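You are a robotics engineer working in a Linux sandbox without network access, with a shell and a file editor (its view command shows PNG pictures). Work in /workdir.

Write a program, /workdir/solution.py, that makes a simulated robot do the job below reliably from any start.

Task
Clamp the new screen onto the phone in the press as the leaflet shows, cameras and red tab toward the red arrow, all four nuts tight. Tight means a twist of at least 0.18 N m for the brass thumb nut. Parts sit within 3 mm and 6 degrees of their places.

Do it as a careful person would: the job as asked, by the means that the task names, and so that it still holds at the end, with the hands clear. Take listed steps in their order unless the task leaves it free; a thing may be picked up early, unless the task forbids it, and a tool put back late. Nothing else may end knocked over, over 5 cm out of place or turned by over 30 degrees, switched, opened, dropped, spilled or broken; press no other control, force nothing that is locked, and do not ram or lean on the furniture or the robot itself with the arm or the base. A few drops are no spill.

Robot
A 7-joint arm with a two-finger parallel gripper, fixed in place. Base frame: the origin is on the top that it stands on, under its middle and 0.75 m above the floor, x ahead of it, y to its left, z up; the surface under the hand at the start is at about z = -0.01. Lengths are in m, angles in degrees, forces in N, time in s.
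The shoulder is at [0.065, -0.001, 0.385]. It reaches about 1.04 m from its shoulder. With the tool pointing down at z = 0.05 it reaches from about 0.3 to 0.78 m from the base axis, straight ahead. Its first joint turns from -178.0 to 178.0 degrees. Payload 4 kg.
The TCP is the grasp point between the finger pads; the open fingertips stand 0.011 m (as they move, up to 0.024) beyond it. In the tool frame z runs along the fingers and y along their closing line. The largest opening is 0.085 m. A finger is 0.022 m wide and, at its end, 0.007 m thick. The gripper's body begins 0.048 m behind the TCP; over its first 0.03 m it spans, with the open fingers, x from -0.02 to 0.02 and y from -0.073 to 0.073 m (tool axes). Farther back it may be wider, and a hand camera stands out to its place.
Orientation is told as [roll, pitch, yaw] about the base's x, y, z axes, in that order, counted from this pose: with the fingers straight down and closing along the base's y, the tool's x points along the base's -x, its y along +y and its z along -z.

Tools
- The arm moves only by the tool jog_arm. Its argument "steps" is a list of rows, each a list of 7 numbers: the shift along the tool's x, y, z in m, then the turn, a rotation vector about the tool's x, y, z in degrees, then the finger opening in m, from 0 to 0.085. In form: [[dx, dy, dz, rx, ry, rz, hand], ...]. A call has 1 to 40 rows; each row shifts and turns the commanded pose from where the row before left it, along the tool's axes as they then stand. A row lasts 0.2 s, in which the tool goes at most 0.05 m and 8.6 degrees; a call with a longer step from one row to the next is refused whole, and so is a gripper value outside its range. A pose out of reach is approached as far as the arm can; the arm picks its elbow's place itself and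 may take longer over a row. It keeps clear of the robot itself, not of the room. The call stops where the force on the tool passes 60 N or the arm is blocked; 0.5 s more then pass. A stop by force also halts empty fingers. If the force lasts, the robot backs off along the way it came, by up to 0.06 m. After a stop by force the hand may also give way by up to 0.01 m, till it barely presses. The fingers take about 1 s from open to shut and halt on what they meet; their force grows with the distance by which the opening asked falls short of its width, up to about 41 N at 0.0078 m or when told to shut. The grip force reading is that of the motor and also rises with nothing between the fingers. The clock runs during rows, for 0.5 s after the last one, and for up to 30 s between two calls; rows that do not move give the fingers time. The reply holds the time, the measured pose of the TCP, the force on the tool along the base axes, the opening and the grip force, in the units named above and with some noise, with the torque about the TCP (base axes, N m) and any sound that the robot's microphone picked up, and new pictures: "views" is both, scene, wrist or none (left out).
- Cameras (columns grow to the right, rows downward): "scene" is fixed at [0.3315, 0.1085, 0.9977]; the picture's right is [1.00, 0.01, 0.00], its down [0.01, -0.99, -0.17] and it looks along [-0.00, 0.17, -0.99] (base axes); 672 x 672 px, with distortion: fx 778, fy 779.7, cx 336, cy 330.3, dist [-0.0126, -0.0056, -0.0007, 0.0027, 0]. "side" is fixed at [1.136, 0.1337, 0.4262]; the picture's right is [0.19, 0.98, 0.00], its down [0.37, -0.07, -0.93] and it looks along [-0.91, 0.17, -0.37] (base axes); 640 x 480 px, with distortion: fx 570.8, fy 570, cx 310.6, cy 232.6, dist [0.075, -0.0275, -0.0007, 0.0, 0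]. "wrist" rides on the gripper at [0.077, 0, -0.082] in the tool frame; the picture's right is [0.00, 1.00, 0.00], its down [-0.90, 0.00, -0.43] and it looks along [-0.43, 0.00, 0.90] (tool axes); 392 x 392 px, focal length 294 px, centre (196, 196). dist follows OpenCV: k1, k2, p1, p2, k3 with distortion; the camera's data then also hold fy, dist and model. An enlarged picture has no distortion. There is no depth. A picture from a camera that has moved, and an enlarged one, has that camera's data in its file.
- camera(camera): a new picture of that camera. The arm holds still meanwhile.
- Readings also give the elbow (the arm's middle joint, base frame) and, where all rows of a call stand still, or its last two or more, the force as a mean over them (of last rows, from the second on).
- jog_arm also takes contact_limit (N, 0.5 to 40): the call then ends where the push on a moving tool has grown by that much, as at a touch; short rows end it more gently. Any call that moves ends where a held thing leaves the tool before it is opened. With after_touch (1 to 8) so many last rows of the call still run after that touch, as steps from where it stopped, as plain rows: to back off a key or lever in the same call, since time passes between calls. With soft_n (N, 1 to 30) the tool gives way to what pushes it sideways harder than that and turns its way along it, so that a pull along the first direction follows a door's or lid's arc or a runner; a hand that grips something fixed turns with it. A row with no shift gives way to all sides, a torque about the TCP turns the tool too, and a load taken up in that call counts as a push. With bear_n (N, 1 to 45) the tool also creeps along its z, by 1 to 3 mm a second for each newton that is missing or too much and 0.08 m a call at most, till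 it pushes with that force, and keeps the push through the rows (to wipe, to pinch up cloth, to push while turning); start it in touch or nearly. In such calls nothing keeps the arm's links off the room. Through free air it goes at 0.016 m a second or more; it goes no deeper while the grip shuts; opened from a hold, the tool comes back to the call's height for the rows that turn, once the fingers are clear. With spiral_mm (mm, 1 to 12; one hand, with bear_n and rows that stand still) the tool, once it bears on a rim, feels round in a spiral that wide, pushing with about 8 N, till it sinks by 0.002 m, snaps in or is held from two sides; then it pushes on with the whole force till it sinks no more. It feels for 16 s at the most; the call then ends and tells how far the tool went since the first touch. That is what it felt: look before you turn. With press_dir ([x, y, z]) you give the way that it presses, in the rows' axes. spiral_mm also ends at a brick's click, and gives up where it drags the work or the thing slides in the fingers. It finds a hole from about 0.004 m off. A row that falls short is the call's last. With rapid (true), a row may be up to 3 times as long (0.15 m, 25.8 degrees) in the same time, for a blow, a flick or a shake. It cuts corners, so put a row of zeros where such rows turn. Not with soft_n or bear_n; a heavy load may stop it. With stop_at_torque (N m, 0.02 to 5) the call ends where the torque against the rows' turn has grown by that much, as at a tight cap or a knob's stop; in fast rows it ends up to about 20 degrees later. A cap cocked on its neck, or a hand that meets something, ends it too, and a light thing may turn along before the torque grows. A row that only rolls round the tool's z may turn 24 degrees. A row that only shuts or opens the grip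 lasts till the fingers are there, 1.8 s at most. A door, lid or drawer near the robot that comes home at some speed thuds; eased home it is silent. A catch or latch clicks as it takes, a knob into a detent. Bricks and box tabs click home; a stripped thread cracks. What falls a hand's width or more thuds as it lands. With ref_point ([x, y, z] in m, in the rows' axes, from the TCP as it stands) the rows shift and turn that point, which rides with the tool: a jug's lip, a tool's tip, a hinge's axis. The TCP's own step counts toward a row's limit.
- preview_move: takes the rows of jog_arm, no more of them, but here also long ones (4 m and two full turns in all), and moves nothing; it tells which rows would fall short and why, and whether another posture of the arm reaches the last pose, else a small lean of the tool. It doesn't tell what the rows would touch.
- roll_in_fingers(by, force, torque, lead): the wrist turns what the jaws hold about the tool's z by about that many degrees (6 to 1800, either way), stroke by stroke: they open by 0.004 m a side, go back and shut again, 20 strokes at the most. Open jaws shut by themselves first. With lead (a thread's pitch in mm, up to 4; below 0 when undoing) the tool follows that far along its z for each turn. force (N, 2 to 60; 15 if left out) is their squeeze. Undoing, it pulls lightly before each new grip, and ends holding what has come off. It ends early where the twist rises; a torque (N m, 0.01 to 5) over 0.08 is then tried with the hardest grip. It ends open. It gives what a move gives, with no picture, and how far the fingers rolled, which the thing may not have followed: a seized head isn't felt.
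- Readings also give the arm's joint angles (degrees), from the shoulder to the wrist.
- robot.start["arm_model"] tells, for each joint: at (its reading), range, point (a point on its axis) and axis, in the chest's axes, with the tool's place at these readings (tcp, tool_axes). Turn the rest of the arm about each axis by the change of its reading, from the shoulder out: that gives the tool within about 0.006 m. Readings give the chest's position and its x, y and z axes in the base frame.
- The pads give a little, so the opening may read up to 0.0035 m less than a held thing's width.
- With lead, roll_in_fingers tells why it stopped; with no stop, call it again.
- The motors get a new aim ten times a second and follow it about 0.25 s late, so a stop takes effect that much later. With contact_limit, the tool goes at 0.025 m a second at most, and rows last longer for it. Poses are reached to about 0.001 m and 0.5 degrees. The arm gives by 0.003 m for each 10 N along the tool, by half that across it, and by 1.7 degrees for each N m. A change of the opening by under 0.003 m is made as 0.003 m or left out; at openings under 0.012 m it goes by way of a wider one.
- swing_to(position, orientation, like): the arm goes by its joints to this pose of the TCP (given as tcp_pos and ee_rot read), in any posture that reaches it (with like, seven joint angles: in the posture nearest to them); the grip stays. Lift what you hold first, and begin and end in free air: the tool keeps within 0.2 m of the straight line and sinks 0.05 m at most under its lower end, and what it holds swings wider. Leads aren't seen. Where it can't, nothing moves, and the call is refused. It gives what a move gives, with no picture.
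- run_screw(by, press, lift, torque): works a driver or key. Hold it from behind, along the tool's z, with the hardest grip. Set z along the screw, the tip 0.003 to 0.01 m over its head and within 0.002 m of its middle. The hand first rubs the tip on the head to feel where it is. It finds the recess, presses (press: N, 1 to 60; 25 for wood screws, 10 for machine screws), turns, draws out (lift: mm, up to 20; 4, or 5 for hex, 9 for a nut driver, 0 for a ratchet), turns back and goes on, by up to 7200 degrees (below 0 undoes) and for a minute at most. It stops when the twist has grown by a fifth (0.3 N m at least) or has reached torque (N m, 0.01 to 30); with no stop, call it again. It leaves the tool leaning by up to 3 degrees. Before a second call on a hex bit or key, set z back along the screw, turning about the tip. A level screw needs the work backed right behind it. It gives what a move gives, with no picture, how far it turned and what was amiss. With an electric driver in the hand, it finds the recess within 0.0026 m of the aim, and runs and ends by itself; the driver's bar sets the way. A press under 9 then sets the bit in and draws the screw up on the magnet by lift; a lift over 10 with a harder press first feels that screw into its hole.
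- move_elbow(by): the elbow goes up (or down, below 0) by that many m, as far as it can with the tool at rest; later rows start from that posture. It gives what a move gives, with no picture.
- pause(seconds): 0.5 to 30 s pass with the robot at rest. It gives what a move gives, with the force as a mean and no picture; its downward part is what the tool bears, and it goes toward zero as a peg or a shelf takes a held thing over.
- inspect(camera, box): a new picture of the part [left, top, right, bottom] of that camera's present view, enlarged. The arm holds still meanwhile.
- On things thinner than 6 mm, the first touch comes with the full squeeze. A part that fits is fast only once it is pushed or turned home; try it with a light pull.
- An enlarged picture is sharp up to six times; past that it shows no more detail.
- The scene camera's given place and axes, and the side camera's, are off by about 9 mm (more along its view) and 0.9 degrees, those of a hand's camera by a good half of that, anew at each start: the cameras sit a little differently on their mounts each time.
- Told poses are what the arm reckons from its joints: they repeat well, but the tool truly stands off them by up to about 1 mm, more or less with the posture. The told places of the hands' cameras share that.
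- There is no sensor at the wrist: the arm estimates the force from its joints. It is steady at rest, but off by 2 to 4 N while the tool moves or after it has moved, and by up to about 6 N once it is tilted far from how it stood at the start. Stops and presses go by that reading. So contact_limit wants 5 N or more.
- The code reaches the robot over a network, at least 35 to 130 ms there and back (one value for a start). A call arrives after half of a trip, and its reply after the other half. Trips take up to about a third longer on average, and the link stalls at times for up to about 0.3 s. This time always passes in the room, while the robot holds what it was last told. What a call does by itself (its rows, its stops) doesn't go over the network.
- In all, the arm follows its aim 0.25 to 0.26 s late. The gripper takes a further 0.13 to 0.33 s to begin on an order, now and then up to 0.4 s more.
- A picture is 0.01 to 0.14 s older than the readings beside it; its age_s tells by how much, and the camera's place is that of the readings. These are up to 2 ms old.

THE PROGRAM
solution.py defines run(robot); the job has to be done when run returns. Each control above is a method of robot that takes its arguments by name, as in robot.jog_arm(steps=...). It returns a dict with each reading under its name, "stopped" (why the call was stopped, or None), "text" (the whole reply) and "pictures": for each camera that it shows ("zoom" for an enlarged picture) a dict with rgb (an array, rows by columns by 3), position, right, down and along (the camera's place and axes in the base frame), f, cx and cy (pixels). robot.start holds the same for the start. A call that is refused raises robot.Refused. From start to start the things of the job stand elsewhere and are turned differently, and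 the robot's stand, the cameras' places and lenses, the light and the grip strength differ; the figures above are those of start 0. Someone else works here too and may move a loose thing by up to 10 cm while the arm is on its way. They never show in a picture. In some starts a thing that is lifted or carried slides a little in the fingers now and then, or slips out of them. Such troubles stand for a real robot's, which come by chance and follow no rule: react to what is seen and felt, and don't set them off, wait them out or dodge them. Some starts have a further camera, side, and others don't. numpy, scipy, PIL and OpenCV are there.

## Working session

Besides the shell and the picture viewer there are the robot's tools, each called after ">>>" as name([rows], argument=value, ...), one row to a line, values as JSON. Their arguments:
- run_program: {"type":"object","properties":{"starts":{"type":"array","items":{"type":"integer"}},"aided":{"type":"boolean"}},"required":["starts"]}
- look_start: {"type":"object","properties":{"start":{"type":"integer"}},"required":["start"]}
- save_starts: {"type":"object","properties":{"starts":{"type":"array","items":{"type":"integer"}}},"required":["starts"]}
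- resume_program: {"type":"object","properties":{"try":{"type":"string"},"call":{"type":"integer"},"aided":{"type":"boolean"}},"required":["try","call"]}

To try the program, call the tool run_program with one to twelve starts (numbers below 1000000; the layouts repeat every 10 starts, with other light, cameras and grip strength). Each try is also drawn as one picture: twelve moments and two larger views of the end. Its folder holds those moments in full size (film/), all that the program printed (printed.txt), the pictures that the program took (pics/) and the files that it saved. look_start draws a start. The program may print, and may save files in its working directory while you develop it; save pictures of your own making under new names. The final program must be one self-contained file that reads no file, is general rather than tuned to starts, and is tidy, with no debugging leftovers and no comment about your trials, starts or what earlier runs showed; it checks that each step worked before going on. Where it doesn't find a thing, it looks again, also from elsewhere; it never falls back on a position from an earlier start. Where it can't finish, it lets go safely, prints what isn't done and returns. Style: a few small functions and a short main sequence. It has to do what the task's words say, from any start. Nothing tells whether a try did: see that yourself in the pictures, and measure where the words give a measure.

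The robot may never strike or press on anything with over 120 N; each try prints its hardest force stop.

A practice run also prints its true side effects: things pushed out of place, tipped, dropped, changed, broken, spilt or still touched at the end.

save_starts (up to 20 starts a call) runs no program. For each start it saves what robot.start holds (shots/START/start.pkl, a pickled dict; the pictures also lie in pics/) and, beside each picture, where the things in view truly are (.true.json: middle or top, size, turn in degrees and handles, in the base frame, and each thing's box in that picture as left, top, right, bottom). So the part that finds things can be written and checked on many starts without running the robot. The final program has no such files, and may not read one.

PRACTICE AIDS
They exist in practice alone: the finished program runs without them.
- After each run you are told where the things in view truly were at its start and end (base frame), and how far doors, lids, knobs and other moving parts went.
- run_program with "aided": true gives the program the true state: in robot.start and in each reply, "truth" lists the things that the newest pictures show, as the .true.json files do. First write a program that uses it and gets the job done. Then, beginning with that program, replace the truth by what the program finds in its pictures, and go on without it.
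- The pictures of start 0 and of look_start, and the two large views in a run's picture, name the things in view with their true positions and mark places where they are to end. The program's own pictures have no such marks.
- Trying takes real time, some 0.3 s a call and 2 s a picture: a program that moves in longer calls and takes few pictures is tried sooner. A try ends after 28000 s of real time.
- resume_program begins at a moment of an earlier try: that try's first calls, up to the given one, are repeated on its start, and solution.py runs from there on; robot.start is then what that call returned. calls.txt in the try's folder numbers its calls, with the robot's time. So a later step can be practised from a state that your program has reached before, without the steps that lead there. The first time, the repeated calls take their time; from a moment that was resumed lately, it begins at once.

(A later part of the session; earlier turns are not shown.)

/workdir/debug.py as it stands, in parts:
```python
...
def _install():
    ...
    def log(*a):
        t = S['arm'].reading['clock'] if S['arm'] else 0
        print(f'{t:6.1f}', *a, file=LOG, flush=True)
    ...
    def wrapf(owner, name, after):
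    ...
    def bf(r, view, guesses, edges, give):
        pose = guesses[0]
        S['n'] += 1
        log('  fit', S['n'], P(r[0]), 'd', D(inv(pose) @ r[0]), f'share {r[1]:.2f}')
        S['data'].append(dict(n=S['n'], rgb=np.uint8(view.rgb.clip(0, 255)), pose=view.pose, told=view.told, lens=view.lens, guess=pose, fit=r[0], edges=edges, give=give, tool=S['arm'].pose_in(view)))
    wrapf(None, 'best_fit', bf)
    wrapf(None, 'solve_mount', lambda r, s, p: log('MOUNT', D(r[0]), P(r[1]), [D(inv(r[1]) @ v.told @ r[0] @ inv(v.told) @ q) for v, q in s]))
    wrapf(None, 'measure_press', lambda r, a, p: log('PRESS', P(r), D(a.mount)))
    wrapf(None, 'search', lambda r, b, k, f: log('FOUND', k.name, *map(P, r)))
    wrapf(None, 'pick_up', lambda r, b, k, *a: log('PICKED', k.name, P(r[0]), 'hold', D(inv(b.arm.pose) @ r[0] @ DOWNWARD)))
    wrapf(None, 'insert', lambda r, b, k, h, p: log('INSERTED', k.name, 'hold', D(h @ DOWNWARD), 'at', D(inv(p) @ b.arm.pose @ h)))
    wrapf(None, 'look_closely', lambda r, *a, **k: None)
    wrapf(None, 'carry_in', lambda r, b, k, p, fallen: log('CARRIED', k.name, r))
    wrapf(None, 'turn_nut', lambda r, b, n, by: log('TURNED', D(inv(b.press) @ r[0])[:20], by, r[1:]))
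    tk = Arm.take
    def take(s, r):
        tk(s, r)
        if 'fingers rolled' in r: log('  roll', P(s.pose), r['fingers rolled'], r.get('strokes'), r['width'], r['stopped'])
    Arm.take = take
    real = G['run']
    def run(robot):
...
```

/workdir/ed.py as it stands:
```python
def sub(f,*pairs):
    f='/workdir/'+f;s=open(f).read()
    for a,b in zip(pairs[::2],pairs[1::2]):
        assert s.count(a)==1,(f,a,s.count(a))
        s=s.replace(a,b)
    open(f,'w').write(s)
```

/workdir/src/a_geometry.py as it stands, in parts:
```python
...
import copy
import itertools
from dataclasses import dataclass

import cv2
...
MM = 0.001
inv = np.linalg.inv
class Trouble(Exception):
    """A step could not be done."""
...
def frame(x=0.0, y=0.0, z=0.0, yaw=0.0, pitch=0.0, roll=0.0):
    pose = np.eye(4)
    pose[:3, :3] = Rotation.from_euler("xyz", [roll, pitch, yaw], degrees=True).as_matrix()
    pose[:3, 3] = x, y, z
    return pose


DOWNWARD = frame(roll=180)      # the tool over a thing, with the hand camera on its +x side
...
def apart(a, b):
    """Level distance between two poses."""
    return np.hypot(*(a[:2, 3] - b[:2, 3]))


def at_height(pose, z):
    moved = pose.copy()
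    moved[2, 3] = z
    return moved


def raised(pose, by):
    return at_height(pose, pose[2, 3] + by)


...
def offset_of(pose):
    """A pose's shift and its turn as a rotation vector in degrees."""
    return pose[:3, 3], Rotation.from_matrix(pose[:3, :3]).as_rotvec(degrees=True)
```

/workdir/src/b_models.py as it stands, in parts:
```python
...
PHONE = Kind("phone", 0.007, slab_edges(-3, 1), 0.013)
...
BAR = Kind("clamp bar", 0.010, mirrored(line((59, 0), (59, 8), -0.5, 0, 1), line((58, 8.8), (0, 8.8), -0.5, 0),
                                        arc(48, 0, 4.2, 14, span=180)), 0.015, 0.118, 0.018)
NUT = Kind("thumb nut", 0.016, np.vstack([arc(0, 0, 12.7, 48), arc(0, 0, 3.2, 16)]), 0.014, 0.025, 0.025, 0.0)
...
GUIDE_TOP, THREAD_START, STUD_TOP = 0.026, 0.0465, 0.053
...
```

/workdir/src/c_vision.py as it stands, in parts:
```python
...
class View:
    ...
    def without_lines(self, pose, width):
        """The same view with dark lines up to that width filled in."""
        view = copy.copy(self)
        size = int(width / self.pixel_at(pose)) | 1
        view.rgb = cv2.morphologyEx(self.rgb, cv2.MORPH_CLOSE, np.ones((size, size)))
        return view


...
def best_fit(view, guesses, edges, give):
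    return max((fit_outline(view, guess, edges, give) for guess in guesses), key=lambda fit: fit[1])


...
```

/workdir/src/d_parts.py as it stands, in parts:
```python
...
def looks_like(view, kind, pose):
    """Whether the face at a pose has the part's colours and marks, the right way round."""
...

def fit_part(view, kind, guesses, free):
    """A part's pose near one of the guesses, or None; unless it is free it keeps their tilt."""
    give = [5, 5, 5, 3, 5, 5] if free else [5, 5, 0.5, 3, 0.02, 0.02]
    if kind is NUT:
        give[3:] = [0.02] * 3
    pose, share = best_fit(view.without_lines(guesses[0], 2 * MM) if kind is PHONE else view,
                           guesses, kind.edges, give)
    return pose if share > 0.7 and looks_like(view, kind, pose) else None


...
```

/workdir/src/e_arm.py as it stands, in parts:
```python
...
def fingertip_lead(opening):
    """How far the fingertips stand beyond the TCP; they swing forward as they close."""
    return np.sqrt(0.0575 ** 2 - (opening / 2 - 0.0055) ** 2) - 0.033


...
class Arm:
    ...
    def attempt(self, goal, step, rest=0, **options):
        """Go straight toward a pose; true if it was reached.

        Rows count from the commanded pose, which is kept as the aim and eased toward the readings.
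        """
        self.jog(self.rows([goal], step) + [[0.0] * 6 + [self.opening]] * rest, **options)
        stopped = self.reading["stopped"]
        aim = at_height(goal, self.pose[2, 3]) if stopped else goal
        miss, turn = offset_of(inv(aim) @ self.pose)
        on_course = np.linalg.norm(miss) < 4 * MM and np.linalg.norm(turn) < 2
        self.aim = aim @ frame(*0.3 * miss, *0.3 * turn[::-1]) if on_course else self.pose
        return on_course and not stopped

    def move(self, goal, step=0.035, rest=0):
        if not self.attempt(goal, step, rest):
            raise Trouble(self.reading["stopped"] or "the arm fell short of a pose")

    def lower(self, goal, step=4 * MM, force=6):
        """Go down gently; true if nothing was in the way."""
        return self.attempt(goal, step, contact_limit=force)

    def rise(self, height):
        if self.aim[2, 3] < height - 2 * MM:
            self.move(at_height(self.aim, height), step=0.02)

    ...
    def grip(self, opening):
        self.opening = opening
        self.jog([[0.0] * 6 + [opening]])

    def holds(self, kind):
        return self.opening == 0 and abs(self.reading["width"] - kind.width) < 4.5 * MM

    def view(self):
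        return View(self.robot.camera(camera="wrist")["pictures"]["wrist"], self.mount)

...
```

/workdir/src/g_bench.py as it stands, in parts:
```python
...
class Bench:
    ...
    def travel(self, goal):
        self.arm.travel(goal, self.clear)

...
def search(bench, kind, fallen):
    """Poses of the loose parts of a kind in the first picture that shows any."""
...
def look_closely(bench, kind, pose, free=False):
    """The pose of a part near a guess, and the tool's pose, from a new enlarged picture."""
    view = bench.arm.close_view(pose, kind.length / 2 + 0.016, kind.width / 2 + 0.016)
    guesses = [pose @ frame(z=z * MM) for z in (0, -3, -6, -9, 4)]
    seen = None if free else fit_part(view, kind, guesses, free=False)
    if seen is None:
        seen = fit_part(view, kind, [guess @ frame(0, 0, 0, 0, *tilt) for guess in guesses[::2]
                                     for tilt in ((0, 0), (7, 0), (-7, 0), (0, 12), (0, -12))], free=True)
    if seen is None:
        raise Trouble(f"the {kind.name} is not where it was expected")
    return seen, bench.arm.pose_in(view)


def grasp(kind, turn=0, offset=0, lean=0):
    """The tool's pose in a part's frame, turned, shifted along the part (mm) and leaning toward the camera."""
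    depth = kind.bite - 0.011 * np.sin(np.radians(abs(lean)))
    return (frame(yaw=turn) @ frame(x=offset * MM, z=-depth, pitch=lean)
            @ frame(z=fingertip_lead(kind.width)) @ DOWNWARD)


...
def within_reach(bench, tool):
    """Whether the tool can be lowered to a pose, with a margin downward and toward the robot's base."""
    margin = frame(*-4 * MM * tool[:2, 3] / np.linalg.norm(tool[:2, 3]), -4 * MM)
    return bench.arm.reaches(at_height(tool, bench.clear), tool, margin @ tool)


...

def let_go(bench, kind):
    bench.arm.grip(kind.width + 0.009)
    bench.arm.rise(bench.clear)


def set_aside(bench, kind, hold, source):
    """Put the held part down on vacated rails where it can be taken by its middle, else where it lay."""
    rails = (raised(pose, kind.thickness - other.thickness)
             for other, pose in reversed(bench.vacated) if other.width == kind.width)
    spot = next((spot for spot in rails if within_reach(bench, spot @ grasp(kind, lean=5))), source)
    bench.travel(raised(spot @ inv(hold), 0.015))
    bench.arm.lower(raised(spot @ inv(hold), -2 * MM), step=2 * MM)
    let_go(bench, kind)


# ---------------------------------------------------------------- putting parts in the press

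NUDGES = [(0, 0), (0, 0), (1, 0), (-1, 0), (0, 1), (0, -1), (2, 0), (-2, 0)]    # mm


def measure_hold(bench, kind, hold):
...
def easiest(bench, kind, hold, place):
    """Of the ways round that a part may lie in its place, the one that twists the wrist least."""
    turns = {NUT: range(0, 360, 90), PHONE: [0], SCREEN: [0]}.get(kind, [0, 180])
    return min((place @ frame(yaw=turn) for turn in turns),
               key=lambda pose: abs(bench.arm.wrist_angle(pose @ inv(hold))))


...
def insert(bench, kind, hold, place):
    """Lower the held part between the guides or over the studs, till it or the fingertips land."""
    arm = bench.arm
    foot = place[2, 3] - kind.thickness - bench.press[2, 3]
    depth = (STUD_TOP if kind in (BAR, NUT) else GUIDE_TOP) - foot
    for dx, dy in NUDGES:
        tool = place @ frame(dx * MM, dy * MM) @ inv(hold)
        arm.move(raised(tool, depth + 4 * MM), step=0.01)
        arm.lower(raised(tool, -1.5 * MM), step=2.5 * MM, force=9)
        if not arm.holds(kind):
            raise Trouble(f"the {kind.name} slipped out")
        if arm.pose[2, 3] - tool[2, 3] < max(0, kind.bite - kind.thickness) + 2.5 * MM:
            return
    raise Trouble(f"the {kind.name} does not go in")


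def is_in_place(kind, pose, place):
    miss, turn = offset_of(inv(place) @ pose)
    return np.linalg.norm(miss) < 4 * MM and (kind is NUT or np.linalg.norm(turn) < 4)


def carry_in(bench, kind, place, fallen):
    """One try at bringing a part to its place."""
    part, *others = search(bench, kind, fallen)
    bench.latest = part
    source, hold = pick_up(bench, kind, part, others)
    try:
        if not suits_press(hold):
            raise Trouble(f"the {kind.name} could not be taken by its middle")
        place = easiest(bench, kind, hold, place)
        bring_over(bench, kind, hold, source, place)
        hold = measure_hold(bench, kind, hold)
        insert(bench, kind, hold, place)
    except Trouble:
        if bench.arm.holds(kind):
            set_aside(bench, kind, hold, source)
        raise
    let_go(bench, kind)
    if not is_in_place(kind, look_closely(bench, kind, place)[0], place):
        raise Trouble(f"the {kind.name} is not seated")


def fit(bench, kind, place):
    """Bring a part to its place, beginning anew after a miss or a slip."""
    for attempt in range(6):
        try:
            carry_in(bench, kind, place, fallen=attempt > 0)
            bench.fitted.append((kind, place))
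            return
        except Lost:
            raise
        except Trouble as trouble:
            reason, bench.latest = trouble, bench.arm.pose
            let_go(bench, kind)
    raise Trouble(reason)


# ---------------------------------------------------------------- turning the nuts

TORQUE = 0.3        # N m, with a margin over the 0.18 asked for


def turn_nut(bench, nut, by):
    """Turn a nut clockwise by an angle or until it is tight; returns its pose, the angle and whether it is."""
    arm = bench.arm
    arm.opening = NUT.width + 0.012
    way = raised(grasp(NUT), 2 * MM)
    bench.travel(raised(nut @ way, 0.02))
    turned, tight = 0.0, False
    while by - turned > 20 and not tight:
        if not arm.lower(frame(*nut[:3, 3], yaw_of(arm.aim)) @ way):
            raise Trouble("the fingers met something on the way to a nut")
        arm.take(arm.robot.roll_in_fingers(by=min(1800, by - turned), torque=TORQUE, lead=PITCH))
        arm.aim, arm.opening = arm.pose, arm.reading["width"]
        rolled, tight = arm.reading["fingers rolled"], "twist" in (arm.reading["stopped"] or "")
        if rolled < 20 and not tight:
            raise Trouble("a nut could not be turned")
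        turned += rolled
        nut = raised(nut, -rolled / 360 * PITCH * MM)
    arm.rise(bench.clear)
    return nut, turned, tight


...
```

```bash
cd /workdir; cat ed.py; cat > p1.py <<'EOF'
from ed import sub
sub('src/e_arm.py',
'''        miss, turn = offset_of(inv(aim) @ self.pose)
        on_course = np.linalg.norm(miss) < 4 * MM and np.linalg.norm(turn) < 2
        self.aim = aim @ frame(*0.3 * miss, *0.3 * turn[::-1]) if on_course else self.pose
        return on_course and not stopped

    def move(self, goal, step=0.035, rest=0):
        if not self.attempt(goal, step, rest):
            raise Trouble(self.reading["stopped"] or "the arm fell short of a pose")
''',
'''        miss, turn = offset_of(inv(aim) @ self.pose)
        error = max(np.linalg.norm(miss) / MM, 2 * np.linalg.norm(turn))
        if options and not stopped and error < 8:
            self.aim = aim
        else:
            self.aim = aim @ frame(*0.3 * miss, *0.3 * turn[::-1]) if error < 3 else self.pose
        return error < 3 and not stopped

    def move(self, goal, step=0.035, rest=0):
        for _ in range(3):
            if self.attempt(goal, step, rest):
                return
            if self.reading["stopped"]:
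                break
        raise Trouble(self.reading["stopped"] or "the arm fell short of a pose")
''')
sub('src/d_parts.py',
'''    pose, share = best_fit(view.without_lines(guesses[0], 2 * MM) if kind is PHONE else view,
                           guesses, kind.edges, give)
    return pose if share > 0.7 and looks_like(view, kind, pose) else None
''',
'''    pose, share = best_fit(view.without_lines(guesses[0], 2 * MM) if kind is PHONE else view,
                           guesses, kind.edges, give)
    return pose if share > 0.7 and (held or looks_like(view, kind, pose)) else None
''',
'def fit_part(view, kind, guesses, free):', 'def fit_part(view, kind, guesses, free, held=False):')
sub('src/g_bench.py',
'''    seen = None if free else fit_part(view, kind, guesses, free=False)
    if seen is None:
        seen = fit_part(view, kind, [guess @ frame(0, 0, 0, 0, *tilt) for guess in guesses[::2]
                                     for tilt in ((0, 0), (7, 0), (-7, 0), (0, 12), (0, -12))], free=True)
''',
'''    held = bench.arm.holds(kind)
    seen = None if free else fit_part(view, kind, guesses, False, held)
    if seen is None:
        seen = fit_part(view, kind, [guess @ frame(0, 0, 0, 0, *tilt) for guess in guesses[::2]
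                                     for tilt in ((0, 0), (7, 0), (-7, 0), (0, 12), (0, -12))], True, held)
''',
'''def let_go(bench, kind):
    bench.arm.grip(kind.width + 0.009)
    bench.arm.rise(bench.clear)


def set_aside(bench, kind, hold, source):
    """Put the held part down on vacated rails where it can be taken by its middle, else where it lay."""
    rails = (raised(pose, kind.thickness - other.thickness)
             for other, pose in reversed(bench.vacated) if other.width == kind.width)
    spot = next((spot for spot in rails if within_reach(bench, spot @ grasp(kind, lean=5))), source)
    bench.travel(raised(spot @ inv(hold), 0.015))
    bench.arm.lower(raised(spot @ inv(hold), -2 * MM), step=2 * MM)
    let_go(bench, kind)
''',
'''def let_go(bench, kind):
    bench.arm.grip(kind.width + 0.009)
    bench.arm.rise(bench.clear)


def put_down(bench, kind):
    """Lower what the fingers hold till it rests on something, and let go."""
    if bench.arm.holds(kind):
        bench.arm.lower(at_height(bench.arm.aim, bench.table), step=3 * MM)
    let_go(bench, kind)


def go_aside(bench, kind, hold, source):
    """Carry the held part over vacated rails where it can be taken by its middle, else over where it lay."""
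    rails = (raised(pose, kind.thickness - other.thickness) @ frame(yaw=turn)
             for other, pose in reversed(bench.vacated) if other.width == kind.width for turn in (0, 180))
    spot = next((spot for spot in rails if within_reach(bench, spot @ inv(hold))
                 and within_reach(bench, spot @ grasp(kind, lean=5))), source)
    bench.travel(raised(spot @ inv(hold), 0.015))
''',
'''    depth = (STUD_TOP if kind in (BAR, NUT) else GUIDE_TOP) - foot
''',
'''    depth = (STUD_TOP if kind in (BAR, NUT) else GUIDE_TOP) - foot
    below = max(0, fingertip_lead(kind.width) - hold[2, 3] - kind.thickness)
''',
'''        if arm.pose[2, 3] - tool[2, 3] < max(0, kind.bite - kind.thickness) + 2.5 * MM:
''',
'''        if arm.pose[2, 3] - tool[2, 3] < min(below + 4 * MM, depth - 2 * MM):
''',
'''def is_in_place(kind, pose, place):
    miss, turn = offset_of(inv(place) @ pose)
    return np.linalg.norm(miss) < 4 * MM and (kind is NUT or np.linalg.norm(turn) < 4)
''',
'''def is_in_place(bench, kind, place):
    """Look at a part's place from above."""
    bench.travel(at_height(easiest(bench, kind, inv(grasp(kind)), place), bench.clear) @ DOWNWARD)
    try:
        miss, turn = offset_of(inv(place) @ look_closely(bench, kind, place)[0])
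    except Trouble:
        return False
    return np.linalg.norm(miss) < 4 * MM and (kind is NUT or np.linalg.norm(turn) < 4)
''',
'''        if bench.arm.holds(kind):
            set_aside(bench, kind, hold, source)
        raise
    let_go(bench, kind)
    if not is_in_place(kind, look_closely(bench, kind, place)[0], place):
        raise Trouble(f"the {kind.name} is not seated")
''',
'''        if bench.arm.holds(kind):
            go_aside(bench, kind, hold, source)
        raise
    let_go(bench, kind)
''',
'''    for attempt in range(6):
        try:
            carry_in(bench, kind, place, fallen=attempt > 0)
            bench.fitted.append((kind, place))
            return
        except Lost:
            raise
        except Trouble as trouble:
            reason, bench.latest = trouble, bench.arm.pose
            let_go(bench, kind)
    raise Trouble(reason)
''',
'''    for attempt in range(6):
        try:
            carry_in(bench, kind, place, fallen=attempt > 0)
            reason = f"the {kind.name} is not seated"
        except Lost:
            raise
        except Trouble as trouble:
            reason = trouble
            put_down(bench, kind)
        stopped_at = bench.arm.pose
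        if apart(stopped_at, place) < 0.06 and is_in_place(bench, kind, place):
            bench.fitted.append((kind, place))
            return
        bench.latest = stopped_at
    raise Trouble(reason)
''',
'''        rolled, tight = arm.reading["fingers rolled"], "twist" in (arm.reading["stopped"] or "")
''',
'''        rolled, tight = arm.reading["fingers rolled"], met_torque(arm.reading["stopped"] or "")
''',
'''def turn_nut(bench, nut, by):''',
'''def met_torque(stop):
    """Whether a roll ended at the torque asked for, or slipped at one that is safely enough."""
    slipped_at = re.search(r"([\\d.]+) N m", stop)
    return "torque asked for" in stop or bool(slipped_at) and float(slipped_at[1]) >= 0.8 * TORQUE


def turn_nut(bench, nut, by):''')
sub('src/a_geometry.py', 'import itertools\n', 'import itertools\nimport re\n')
sub('debug.py',
"        log('  fit', S['n']", "        if r[1] > 0.7 or len(guesses) > 1: log('  fit', S['n']",
"        S['data'].append(", "        if r[1] > 0.7 or len(guesses) > 1: S['data'].append(",
"    wrapf(None, 'carry_in', lambda r, b, k, p, fallen: log('CARRIED', k.name, r))",
"    wrapf(None, 'carry_in', lambda r, b, k, p, fallen: None)\n    wrapf(None, 'is_in_place', lambda r, b, k, p: log('INPLACE' if r else '!! NOT IN PLACE', k.name))")
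EOF
python3 p1.py && ./build.sh debug.py
cat > sm.sh <<'EOF'
#!/bin/sh
# summary of troubles: sm.sh 017
for d in runs/$1_start*; do echo "== $d: $(tail -1 $d/printed.txt | cut -c1-150) t=$(tail -1 $d/log.txt | awk '{print $1}') inserts=$(grep -c INSERTED $d/log.txt) lowers=$(grep -c 'mv L' $d/log.txt)"; grep -E '!!' $d/log.txt | grep -v -E '!! (pick_up|insert|look_closely|search)' | sed -e 's/  */ /g' | cut -c1-130 | head -${2:-6}; done
EOF
chmod +x sm.sh
```

```text
def sub(f,*pairs):
    f='/workdir/'+f;s=open(f).read()
    for a,b in zip(pairs[::2],pairs[1::2]):
        assert s.count(a)==1,(f,a,s.count(a))
        s=s.replace(a,b)
    open(f,'w').write(s)
993 solution.py
```

>>> run_program(starts=[10,12,13,14,15,16,17,18,19,11])

```text
start 10: the program ran to its end; ended at 1271 s after 374 calls; force stops 0; side effects: none; picture: runs/017_start10/film.png
truly, at the start (base frame, m): black rubber cushion middle [0.134, 0.414, 0.003], turned -1.0 degrees; screenless phone middle [0.132, 0.322, 0.004], turned -1.0 degrees; new screen middle [0.13, 0.234, 0.002], turned -1.0 degrees; orange silicone pad middle [0.58, 0.198, 0.003], turned 9.0 degrees; pressure plate middle [0.566, 0.285, 0.005], turned 9.0 degrees; red clamp bar middle [0.554, 0.364, 0.005], turned 9.0 degrees; red clamp bar middle [0.545, 0.417, 0.005], turned 9.0 degrees; brass thumb nut middle [0.263, 0.461, -0.002], turned 42.0 degrees; brass thumb nut middle [0.419, 0.463, -0.002], turned -123.0 degrees; brass thumb nut middle [0.359, 0.181, -0.002], turned -174.0 degrees; brass thumb nut middle [0.318, 0.24, -0.002], turned -26.0 degrees; grey phone mat middle [0.132, 0.324, -0.005], turned -1.0 degrees; screen press leaflet middle [0.328, 0.619, 0.123], turned 2.0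 degrees; screen box middle [-0.18, 0.425, 0.015], turned -4.0 degrees
truly, at the end (base frame, m): black rubber cushion middle [0.345, 0.35, 0.008], turned 0.0 degrees; screenless phone middle [0.345, 0.35, 0.014], turned 0.0 degrees; new screen middle [0.345, 0.35, 0.019], turned 0.0 degrees; orange silicone pad middle [0.345, 0.35, 0.023], turned 0.0 degrees; pressure plate middle [0.345, 0.35, 0.031], turned 0.0 degrees; red clamp bar middle [0.383, 0.35, 0.041], turned 91.0 degrees; red clamp bar middle [0.307, 0.35, 0.041], turned 91.0 degrees; brass thumb nut middle [0.307, 0.398, 0.054], turned -41.0 degrees; brass thumb nut middle [0.383, 0.398, 0.054], turned -130.0 degrees; brass thumb nut middle [0.383, 0.302, 0.054], turned -176.0 degrees; brass thumb nut middle [0.307, 0.302, 0.054], turned -70.0 degrees; screen press leaflet middle [0.328, 0.619, 0.123], turned 2.0 degrees; grey press parts mat middle [0.563, 0.301, -0.005], turned 9.0 degrees; grey phone mat middle [0.102, 0.319, -0.005], turned 1.0 degrees
The screen is clamped and all four nuts are tight.

start 12: the program ran to its end; ended at 1294 s after 382 calls; force stops 0; side effects: none; picture: runs/017_start12/film.png
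truly, at the start (base frame, m): black rubber cushion middle [0.158, 0.39, 0.003], turned 1.0 degrees; screenless phone middle [0.159, 0.298, 0.004], turned 1.0 degrees; new screen middle [0.161, 0.21, 0.002], turned 1.0 degrees; orange silicone pad middle [0.582, 0.208, 0.003], turned 9.0 degrees; pressure plate middle [0.568, 0.295, 0.005], turned 9.0 degrees; red clamp bar middle [0.556, 0.374, 0.005], turned 9.0 degrees; red clamp bar middle [0.548, 0.427, 0.005], turned 9.0 degrees; brass thumb nut middle [0.172, 0.506, -0.002], turned 42.0 degrees; brass thumb nut middle [0.304, 0.225, -0.002], turned -69.0 degrees; brass thumb nut middle [0.436, 0.253, -0.002], turned 76.0 degrees; brass thumb nut middle [0.356, 0.205, -0.002], turned -60.0 degrees; grey phone mat middle [0.159, 0.3, -0.005], turned 1.0 degrees; screen box middle [-0.18, 0.425, 0.015], turned -4.0 degrees
truly, at the end (base frame, m): black rubber cushion middle [0.345, 0.35, 0.008], turned 0.0 degrees; screenless phone middle [0.345, 0.35, 0.014], turned 0.0 degrees; new screen middle [0.345, 0.35, 0.018], turned 0.0 degrees; orange silicone pad middle [0.345, 0.35, 0.023], turned 0.0 degrees; pressure plate middle [0.345, 0.35, 0.031], turned 0.0 degrees; red clamp bar middle [0.384, 0.35, 0.041], turned 90.0 degrees; red clamp bar middle [0.307, 0.351, 0.041], turned 90.0 degrees; brass thumb nut middle [0.307, 0.302, 0.054], turned -58.0 degrees; brass thumb nut middle [0.383, 0.398, 0.054], turned -167.0 degrees; brass thumb nut middle [0.383, 0.302, 0.054], turned -93.0 degrees; brass thumb nut middle [0.307, 0.398, 0.054], turned -119.0 degrees; screen press leaflet middle [0.433, 0.589, 0.123], turned 0.0 degrees; grey press parts mat middle [0.566, 0.311, -0.005], turned 9.0 degrees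; grey phone mat middle [0.159, 0.3, -0.005], turned 1.0 degrees
truly, parts that move: teal mailer left inner wall turns from 90 (shut) to 0 (open) degrees: 0 at the start, 0 to 0 on the way, 0 at the end
The screen is clamped and all four nuts are tight.

start 13: the program ran to its end; ended at 1237 s after 340 calls; force stops 0; side effects: none; picture: runs/017_start13/film.png
truly, at the start (base frame, m): black rubber cushion middle [0.301, -0.111, 0.013], turned -40.0 degrees; screenless phone middle [0.242, -0.181, 0.014], turned -40.0 degrees; new screen middle [0.185, -0.248, 0.012], turned -40.0 degrees; orange silicone pad middle [0.473, -0.494, 0.013], turned -48.0 degrees; pressure plate middle [0.538, -0.434, 0.015], turned -48.0 degrees; red clamp bar middle [0.597, -0.38, 0.015], turned -48.0 degrees; red clamp bar middle [0.637, -0.344, 0.015], turned -48.0 degrees; brass thumb nut middle [0.286, -0.311, 0.008], turned 119.0 degrees; brass thumb nut middle [0.534, -0.219, 0.008], turned -75.0 degrees; brass thumb nut middle [0.354, -0.374, 0.008], turned 108.0 degrees; brass thumb nut middle [0.267, -0.382, 0.008], turned -99.0 degrees; screen press leaflet middle [0.578, -0.066, 0.133], turned -43.0 degrees
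truly, at the end (base frame, m): black rubber cushion middle [0.42, -0.279, 0.018], turned -45.0 degrees; screenless phone middle [0.421, -0.28, 0.024], turned -45.0 degrees; new screen middle [0.421, -0.279, 0.029], turned -45.0 degrees; orange silicone pad middle [0.42, -0.28, 0.033], turned -45.0 degrees; pressure plate middle [0.421, -0.28, 0.041], turned -45.0 degrees; red clamp bar middle [0.447, -0.307, 0.051], turned 45.0 degrees; red clamp bar middle [0.393, -0.252, 0.051], turned 45.0 degrees; brass thumb nut middle [0.36, -0.286, 0.064], turned -48.0 degrees; brass thumb nut middle [0.481, -0.272, 0.064], turned -171.0 degrees; brass thumb nut middle [0.428, -0.219, 0.064], turned -10.0 degrees; brass thumb nut middle [0.414, -0.34, 0.064], turned 98.0 degrees; grey press parts mat middle [0.549, -0.424, 0.005], turned -48.0 degrees; screen press leaflet middle [0.578, -0.066, 0.133], turned -43.0 degrees; grey phone mat middle [0.243, -0.179, 0.005], turned -40.0 degrees
The screen is clamped and all four nuts are tight.

start 14: the program ran to its end; ended at 574 s after 211 calls; force stops 0; side effects: none; picture: runs/017_start14/film.png
truly, at the start (base frame, m): black rubber cushion middle [0.158, 0.389, 0.003], turned 2.0 degrees; screenless phone middle [0.161, 0.297, 0.004], turned 2.0 degrees; new screen middle [0.165, 0.209, 0.002], turned 2.0 degrees; orange silicone pad middle [0.536, 0.217, 0.003], turned -17.0 degrees; pressure plate middle [0.562, 0.301, 0.005], turned -17.0 degrees; red clamp bar middle [0.585, 0.377, 0.005], turned -17.0 degrees; red clamp bar middle [0.601, 0.429, 0.005], turned -17.0 degrees; brass thumb nut middle [0.391, 0.193, -0.002], turned 78.0 degrees; brass thumb nut middle [0.383, 0.474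, -0.002], turned -124.0 degrees; brass thumb nut middle [0.222, 0.475, -0.002], turned -60.0 degrees; brass thumb nut middle [0.285, 0.174, -0.002], turned -36.0 degrees; grey press parts mat middle [0.566, 0.316, -0.005], turned -17.0 degrees; sleeved phone middle [0.748, 0.228, -0.001], turned 90.0 degrees; wall charger middle [0.747, 0.342, 0.001], turned 0.0 degrees
truly, at the end (base frame, m): black rubber cushion middle [0.345, 0.35, 0.009], turned 0.0 degrees; screenless phone middle [0.345, 0.35, 0.015], turned 0.0 degrees; new screen middle [0.165, 0.209, 0.002], turned 2.0 degrees; orange silicone pad middle [0.536, 0.217, 0.003], turned -17.0 degrees; pressure plate middle [0.562, 0.301, 0.005], turned -17.0 degrees; red clamp bar middle [0.585, 0.377, 0.005], turned -17.0 degrees; red clamp bar middle [0.601, 0.429, 0.005], turned -17.0 degrees; brass thumb nut middle [0.391, 0.193, -0.002], turned 78.0 degrees; brass thumb nut middle [0.383, 0.474, -0.002], turned -124.0 degrees; brass thumb nut middle [0.222, 0.475, -0.002], turned -60.0 degrees; brass thumb nut middle [0.285, 0.174, -0.002], turned -36.0 degrees; grey press parts mat middle [0.566, 0.316, -0.005], turned -17.0 degrees; return label middle [0.75, 0.434, 0.043], turned 0.0 degrees; wall charger middle [0.747, 0.342, 0.001], turned 0.0 degrees; steel label block middle [0.75, 0.451, 0.016], turned 0.0 degrees; sleeved phone middle [0.748, 0.228, -0.001], turned 90.0 degrees
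Stopped because no loose new screen was found. Not done: screen, pad, plate, bars, nuts, tightening.

start 15: the program ran to its end; ended at 157 s after 98 calls; force stops 0; side effects: none; picture: runs/017_start15/film.png
truly, at the start (base frame, m): black rubber cushion middle [0.307, -0.118, 0.013], turned -43.0 degrees; screenless phone middle [0.244, -0.185, 0.014], turned -43.0 degrees; new screen middle [0.183, -0.249, 0.012], turned -43.0 degrees; orange silicone pad middle [0.479, -0.504, 0.013], turned -38.0 degrees; pressure plate middle [0.532, -0.434, 0.015], turned -38.0 degrees; red clamp bar middle [0.581, -0.371, 0.015], turned -38.0 degrees; red clamp bar middle [0.614, -0.328, 0.015], turned -38.0 degrees; brass thumb nut middle [0.414, -0.107, 0.008], turned -4.0 degrees; brass thumb nut middle [0.313, -0.364, 0.008], turned -16.0 degrees; brass thumb nut middle [0.364, -0.423, 0.008], turned -12.0 degrees; brass thumb nut middle [0.234, -0.363, 0.008], turned 137.0 degrees; screen press leaflet middle [0.623, -0.11, 0.133], turned -45.0 degrees
truly, at the end (base frame, m): black rubber cushion middle [0.421, -0.279, 0.019], turned -45.0 degrees; screenless phone middle [0.422, -0.28, 0.034], turned -45.0 degrees; new screen middle [0.183, -0.249, 0.012], turned -43.0 degrees; orange silicone pad middle [0.479, -0.504, 0.013], turned -38.0 degrees; pressure plate middle [0.532, -0.434, 0.015], turned -38.0 degrees; red clamp bar middle [0.581, -0.371, 0.015], turned -38.0 degrees; red clamp bar middle [0.614, -0.328, 0.015], turned -38.0 degrees; brass thumb nut middle [0.414, -0.107, 0.008], turned -4.0 degrees; brass thumb nut middle [0.313, -0.364, 0.008], turned -16.0 degrees; brass thumb nut middle [0.364, -0.423,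 0.008], turned -12.0 degrees; brass thumb nut middle [0.234, -0.363, 0.008], turned 137.0 degrees; screen press leaflet middle [0.623, -0.11, 0.133], turned -45.0 degrees; grey press parts mat middle [0.542, -0.422, 0.005], turned -38.0 degrees; grey phone mat middle [0.245, -0.183, 0.005], turned -43.0 degrees
Stopped because the phone is out of reach. Not done: phone, screen, pad, plate, bars, nuts, tightening.

start 16: the program ran to its end; ended at 276 s after 149 calls; force stops 0; side effects: none; picture: runs/017_start16/film.png
truly, at the start (base frame, m): black rubber cushion middle [0.12, 0.431, 0.003], turned 9.0 degrees; screenless phone middle [0.134, 0.34, 0.004], turned 9.0 degrees; new screen middle [0.147, 0.253, 0.002], turned 9.0 degrees; orange silicone pad middle [0.566, 0.229, 0.003], turned 8.0 degrees; pressure plate middle [0.554, 0.317, 0.005], turned 8.0 degrees; red clamp bar middle [0.543, 0.396, 0.005], turned 8.0 degrees; red clamp bar middle [0.535, 0.449, 0.005], turned 8.0 degrees; brass thumb nut middle [0.301, 0.151, -0.002], turned 125.0 degrees; brass thumb nut middle [0.411, 0.457, -0.002], turned -74.0 degrees; brass thumb nut middle [0.326, 0.222, -0.002], turned -63.0 degrees; brass thumb nut middle [0.419, 0.199, -0.002], turned 46.0 degrees; grey press parts mat middle [0.552, 0.332, -0.005], turned 8.0 degrees; sleeved phone middle [0.748, 0.228, -0.001], turned 90.0 degrees
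truly, at the end (base frame, m): black rubber cushion middle [0.345, 0.35, 0.009], turned 0.0 degrees; screenless phone middle [0.346, 0.35, 0.024], turned 0.0 degrees; new screen middle [0.147, 0.253, 0.002], turned 9.0 degrees; orange silicone pad middle [0.566, 0.229, 0.003], turned 8.0 degrees; pressure plate middle [0.554, 0.317, 0.005], turned 8.0 degrees; red clamp bar middle [0.543, 0.396, 0.005], turned 8.0 degrees; red clamp bar middle [0.535, 0.449, 0.005], turned 8.0 degrees; brass thumb nut middle [0.301, 0.151, -0.002], turned 125.0 degrees; brass thumb nut middle [0.411, 0.457, -0.002], turned -74.0 degrees; brass thumb nut middle [0.326, 0.222, -0.002], turned -63.0 degrees; brass thumb nut middle [0.419, 0.199, -0.002], turned 46.0 degrees; screen press leaflet middle [0.332, 0.615, 0.123], turned -2.0 degrees; grey press parts mat middle [0.552, 0.332, -0.005], turned 8.0 degrees; grey phone mat middle [0.133, 0.342, -0.005], turned 9.0 degrees
Stopped because the phone is out of reach. Not done: phone, screen, pad, plate, bars, nuts, tightening.

start 17: the program ran to its end; ended at 1391 s after 460 calls; force stops 0; side effects: none; picture: runs/017_start17/film.png
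truly, at the start (base frame, m): black rubber cushion middle [0.151, 0.435, 0.003], turned -19.0 degrees; screenless phone middle [0.122, 0.348, 0.004], turned -19.0 degrees; new screen middle [0.094, 0.264, 0.002], turned -19.0 degrees; orange silicone pad middle [0.533, 0.204, 0.003], turned -5.0 degrees; pressure plate middle [0.541, 0.292, 0.005], turned -5.0 degrees; red clamp bar middle [0.548, 0.372, 0.005], turned -5.0 degrees; red clamp bar middle [0.553, 0.425, 0.005], turned -5.0 degrees; brass thumb nut middle [0.406, 0.22, -0.002], turned -87.0 degrees; brass thumb nut middle [0.288, 0.234, -0.002], turned 153.0 degrees; brass thumb nut middle [0.412, 0.151, -0.002], turned -64.0 degrees; brass thumb nut middle [0.349, 0.148, -0.002], turned 5.0 degrees; grey press parts mat middle [0.542, 0.308, -0.005], turned -5.0 degrees; screen press leaflet middle [0.347, 0.619, 0.123], turned -1.0 degrees; return label middle [0.75, 0.434, 0.043], turned 0.0 degrees; wall charger middle [0.747, 0.342, 0.001], turned 0.0 degrees
truly, at the end (base frame, m): black rubber cushion middle [0.345, 0.35, 0.008], turned 0.0 degrees; screenless phone middle [0.345, 0.35, 0.014], turned 0.0 degrees; new screen middle [0.345, 0.35, 0.019], turned 0.0 degrees; orange silicone pad middle [0.345, 0.35, 0.023], turned 0.0 degrees; pressure plate middle [0.345, 0.35, 0.031], turned 0.0 degrees; red clamp bar middle [0.383, 0.35, 0.041], turned 90.0 degrees; red clamp bar middle [0.307, 0.35, 0.041], turned 90.0 degrees; brass thumb nut middle [0.383, 0.398, 0.054], turned -99.0 degrees; brass thumb nut middle [0.307, 0.302, 0.054], turned -18.0 degrees; brass thumb nut middle [0.383, 0.302, 0.054], turned 138.0 degrees; brass thumb nut middle [0.307, 0.398, 0.054], turned -42.0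 degrees; screen press leaflet middle [0.347, 0.619, 0.123], turned -1.0 degrees; grey press parts mat middle [0.542, 0.308, -0.005], turned -5.0 degrees; grey phone mat middle [0.123, 0.35, -0.005], turned -18.0 degrees
The screen is clamped and all four nuts are tight.

start 18: the program ran to its end; ended at 204 s after 116 calls; force stops 0; side effects: none; picture: runs/017_start18/film.png
truly, at the start (base frame, m): black rubber cushion middle [0.277, -0.107, 0.013], turned -48.0 degrees; screenless phone middle [0.209, -0.169, 0.014], turned -48.0 degrees; new screen middle [0.144, -0.228, 0.012], turned -48.0 degrees; orange silicone pad middle [0.464, -0.519, 0.013], turned -41.0 degrees; pressure plate middle [0.523, -0.453, 0.015], turned -41.0 degrees; red clamp bar middle [0.576, -0.393, 0.015], turned -41.0 degrees; red clamp bar middle [0.611, -0.353, 0.015], turned -41.0 degrees; brass thumb nut middle [0.281, -0.308, 0.008], turned -128.0 degrees; brass thumb nut middle [0.423, -0.121, 0.008], turned 112.0 degrees; brass thumb nut middle [0.484, -0.203, 0.008], turned 64.0 degrees; brass thumb nut middle [0.34, -0.383, 0.008], turned -3.0 degrees; screen press leaflet middle [0.578, -0.062, 0.133], turned -46.0 degrees; grey phone mat middle [0.211, -0.167, 0.005], turned -48.0 degrees
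truly, at the end (base frame, m): black rubber cushion middle [0.42, -0.279, 0.019], turned -45.0 degrees; screenless phone middle [0.422, -0.28, 0.034], turned -45.0 degrees; new screen middle [0.144, -0.228, 0.012], turned -48.0 degrees; orange silicone pad middle [0.464, -0.519, 0.013], turned -41.0 degrees; pressure plate middle [0.523, -0.453, 0.015], turned -41.0 degrees; red clamp bar middle [0.576, -0.393, 0.015], turned -41.0 degrees; red clamp bar middle [0.611, -0.353, 0.015], turned -41.0 degrees; brass thumb nut middle [0.281, -0.308, 0.008], turned -128.0 degrees; brass thumb nut middle [0.423, -0.121, 0.008], turned 112.0 degrees; brass thumb nut middle [0.484, -0.203, 0.008], turned 64.0 degrees; brass thumb nut middle [0.34, -0.383, 0.008], turned -3.0 degrees; screen press leaflet middle [0.578, -0.062, 0.133], turned -46.0 degrees; grey press parts mat middle [0.533, -0.441, 0.005], turned -41.0 degrees; grey phone mat middle [0.211, -0.167, 0.005], turned -48.0 degrees; return label middle [0.766, -0.506, 0.053], turned -45.0 degrees
Stopped because the phone is out of reach. Not done: phone, screen, pad, plate, bars, nuts, tightening.

start 19: the program ran to its end; ended at 124 s after 79 calls; force stops 0; side effects: none; picture: runs/017_start19/film.png
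truly, at the start (base frame, m): black rubber cushion middle [0.319, -0.068, 0.013], turned -32.0 degrees; screenless phone middle [0.27, -0.146, 0.014], turned -32.0 degrees; new screen middle [0.224, -0.221, 0.012], turned -32.0 degrees; orange silicone pad middle [0.439, -0.5, 0.013], turned -60.0 degrees; pressure plate middle [0.515, -0.457, 0.015], turned -60.0 degrees; red clamp bar middle [0.584, -0.417, 0.015], turned -60.0 degrees; red clamp bar middle [0.631, -0.39, 0.015], turned -60.0 degrees; brass thumb nut middle [0.473, -0.183, 0.008], turned 97.0 degrees; brass thumb nut middle [0.305, -0.314, 0.008], turned 154.0 degrees; brass thumb nut middle [0.354, -0.34, 0.008], turned 27.0 degrees; brass thumb nut middle [0.33, -0.411, 0.008], turned -62.0 degrees; grey press parts mat middle [0.529, -0.449, 0.005], turned -60.0 degrees; grey phone mat middle [0.271, -0.144, 0.005], turned -32.0 degrees
truly, at the end (base frame, m): black rubber cushion middle [0.421, -0.279, 0.019], turned -45.0 degrees; screenless phone middle [0.422, -0.281, 0.035], turned -45.0 degrees; new screen middle [0.224, -0.221, 0.012], turned -32.0 degrees; orange silicone pad middle [0.439, -0.5, 0.013], turned -60.0 degrees; pressure plate middle [0.515, -0.457, 0.015], turned -60.0 degrees; red clamp bar middle [0.584, -0.417, 0.015], turned -60.0 degrees; red clamp bar middle [0.631, -0.39, 0.015], turned -60.0 degrees; brass thumb nut middle [0.473, -0.183, 0.008], turned 97.0 degrees; brass thumb nut middle [0.305, -0.314, 0.008], turned 154.0 degrees; brass thumb nut middle [0.354, -0.34, 0.008], turned 27.0 degrees; brass thumb nut middle [0.33, -0.411, 0.008], turned -62.0 degrees; grey press parts mat middle [0.529, -0.449, 0.005], turned -60.0 degrees; grey phone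 mat middle [0.271, -0.144, 0.005], turned -32.0 degrees; screen press leaflet middle [0.642, -0.131, 0.133], turned -47.0 degrees; wall charger middle [0.699, -0.569, 0.011], turned -45.0 degrees; return label middle [0.767, -0.506, 0.053], turned -45.0 degrees
Stopped because no loose phone was found. Not done: phone, screen, pad, plate, bars, nuts, tightening.

start 11: the program ran to its end; ended at 536 s after 365 calls; force stops 0; side effects: none; picture: runs/017_start11/film.png
truly, at the start (base frame, m): black rubber cushion middle [0.317, -0.09, 0.013], turned -39.0 degrees; screenless phone middle [0.259, -0.161, 0.014], turned -39.0 degrees; new screen middle [0.203, -0.229, 0.012], turned -39.0 degrees; orange silicone pad middle [0.48, -0.536, 0.013], turned -40.0 degrees; pressure plate middle [0.537, -0.469, 0.015], turned -40.0 degrees; red clamp bar middle [0.588, -0.408, 0.015], turned -40.0 degrees; red clamp bar middle [0.623, -0.366, 0.015], turned -40.0 degrees; brass thumb nut middle [0.33, -0.383, 0.008], turned 164.0 degrees; brass thumb nut middle [0.262, -0.35, 0.008], turned 159.0 degrees; brass thumb nut middle [0.462, -0.157, 0.008], turned 95.0 degrees; brass thumb nut middle [0.544, -0.242, 0.008], turned 113.0 degrees; screen press leaflet middle [0.607, -0.099, 0.133], turned -41.0 degrees; grey press parts mat middle [0.547, -0.457, 0.005], turned -40.0 degrees; return label middle [0.766, -0.506, 0.053], turned -45.0 degrees; grey phone mat middle [0.26, -0.16, 0.005], turned -39.0 degrees; steel label block middle [0.778, -0.494, 0.026], turned -45.0 degrees
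truly, at the end (base frame, m): black rubber cushion middle [0.421, -0.279, 0.019], turned -45.0 degrees; screenless phone middle [0.421, -0.279, 0.024], turned -45.0 degrees; new screen middle [0.421, -0.28, 0.029], turned -45.0 degrees; orange silicone pad middle [0.421, -0.279, 0.034], turned -45.0 degrees; pressure plate middle [0.421, -0.279, 0.042], turned -45.0 degrees; red clamp bar middle [0.448, -0.307, 0.052], turned 45.0 degrees; red clamp bar middle [0.625, -0.361, 0.015], turned -40.0 degrees; brass thumb nut middle [0.33, -0.383, 0.008], turned 164.0 degrees; brass thumb nut middle [0.262, -0.35, 0.008], turned 159.0 degrees; brass thumb nut middle [0.462, -0.157, 0.008], turned 95.0 degrees; brass thumb nut middle [0.544, -0.242, 0.008], turned 113.0 degrees; grey press parts mat middle [0.547, -0.457, 0.005], turned -40.0 degrees; return label middle [0.766, -0.506, 0.053], turned -45.0 degrees; steel label block middle [0.778, -0.494, 0.026], turned -45.0 degrees; wall charger middle [0.699, -0.569, 0.011], turned -45.0 degrees; screen press leaflet middle [0.607, -0.099, 0.133], turned -41.0 degrees
truly, parts that move: teal mailer left inner wall turns from 90 (shut) to 0 (open) degrees: 0 at the start, 0 to 0 on the way, 0 at the end
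Stopped because the clamp bar does not go in. Not done: bars, nuts, tightening.
```

```bash
cd /workdir; ./sm.sh 017 7
```

```text
== runs/017_start10: The screen is clamped and all four nuts are tight. t=1270.7 inserts=11 lowers=46
 109.3 !! carry_in stopped in row 5: the held thing left the tool; the commanded pose is now the measured one
 637.3 !! carry_in the thumb nut is not where it was expected
== runs/017_start11: Stopped because the clamp bar does not go in. Not done: bars, nuts, tightening. t=535.7 inserts=6 lowers=72
 216.9 !! NOT IN PLACE clamp bar
 321.5 !! carry_in the clamp bar does not go in
 374.4 !! carry_in the clamp bar does not go in
 426.4 !! carry_in the clamp bar does not go in
 479.3 !! carry_in the clamp bar does not go in
 530.5 !! carry_in the clamp bar does not go in
== runs/017_start12: The screen is clamped and all four nuts are tight. t=1293.7 inserts=11 lowers=52
== runs/017_start13: The screen is clamped and all four nuts are tight. t=1236.9 inserts=11 lowers=42
== runs/017_start14: Stopped because no loose new screen was found. Not done: screen, pad, plate, bars, nuts, tightening. t=574.1 inserts=3 lowers=25
 72.4 !! NOT IN PLACE black cushion
 104.5 !! carry_in the black cushion is not where it was expected
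 150.3 !! NOT IN PLACE phone
 153.5 !! carry_in the phone is out of reach
 215.9 !! carry_in the phone is not where it was expected
 220.2 !! NOT IN PLACE phone
 255.5 !! carry_in the phone is not where it was expected
== runs/017_start15: Stopped because the phone is out of reach. Not done: phone, screen, pad, plate, bars, nuts, tightening. t=156.6 inserts=2 lowers=11
 101.2 !! NOT IN PLACE phone
 103.7 !! carry_in the phone is out of reach
 106.9 !! carry_in the phone is out of reach
 110.0 !! carry_in the phone is out of reach
 146.4 !! carry_in the phone is not where it was expected
 151.2 !! NOT IN PLACE phone
 154.6 !! carry_in the phone is out of reach
== runs/017_start16: Stopped because the phone is out of reach. Not done: phone, screen, pad, plate, bars, nuts, tightening. t=275.6 inserts=3 lowers=24
 77.2 !! carry_in the black cushion does not go in
 143.6 !! NOT IN PLACE phone
 205.7 !! NOT IN PLACE phone
 209.4 !! carry_in the phone is out of reach
 212.6 !! carry_in the phone is out of reach
 215.9 !! carry_in the phone is out of reach
 245.1 !! carry_in the phone is out of reach
== runs/017_start17: The screen is clamped and all four nuts are tight. t=1391.0 inserts=11 lowers=49
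 117.6 !! carry_in the new screen could not be taken by its middle
 155.7 !! carry_in the new screen could not be taken by its middle
 251.8 !! carry_in stopped in row 3: the held thing left the tool; the commanded pose is now the measured one
 345.4 !! carry_in the thumb nut is not where it was expected
== runs/017_start18: Stopped because the phone is out of reach. Not done: phone, screen, pad, plate, bars, nuts, tightening. t=203.8 inserts=2 lowers=12
 80.9 !! carry_in the phone is not where it was expected
 112.1 !! NOT IN PLACE phone
 149.8 !! carry_in the phone is not where it was expected
 154.1 !! NOT IN PLACE phone
 157.4 !! carry_in the phone is out of reach
 193.8 !! carry_in the phone is not where it was expected
 198.4 !! NOT IN PLACE phone
== runs/017_start19: Stopped because no loose phone was found. Not done: phone, screen, pad, plate, bars, nuts, tightening. t=124.3 inserts=2 lowers=13
 124.3 !! NOT IN PLACE phone
 124.3 !! carry_in no loose phone was found
```

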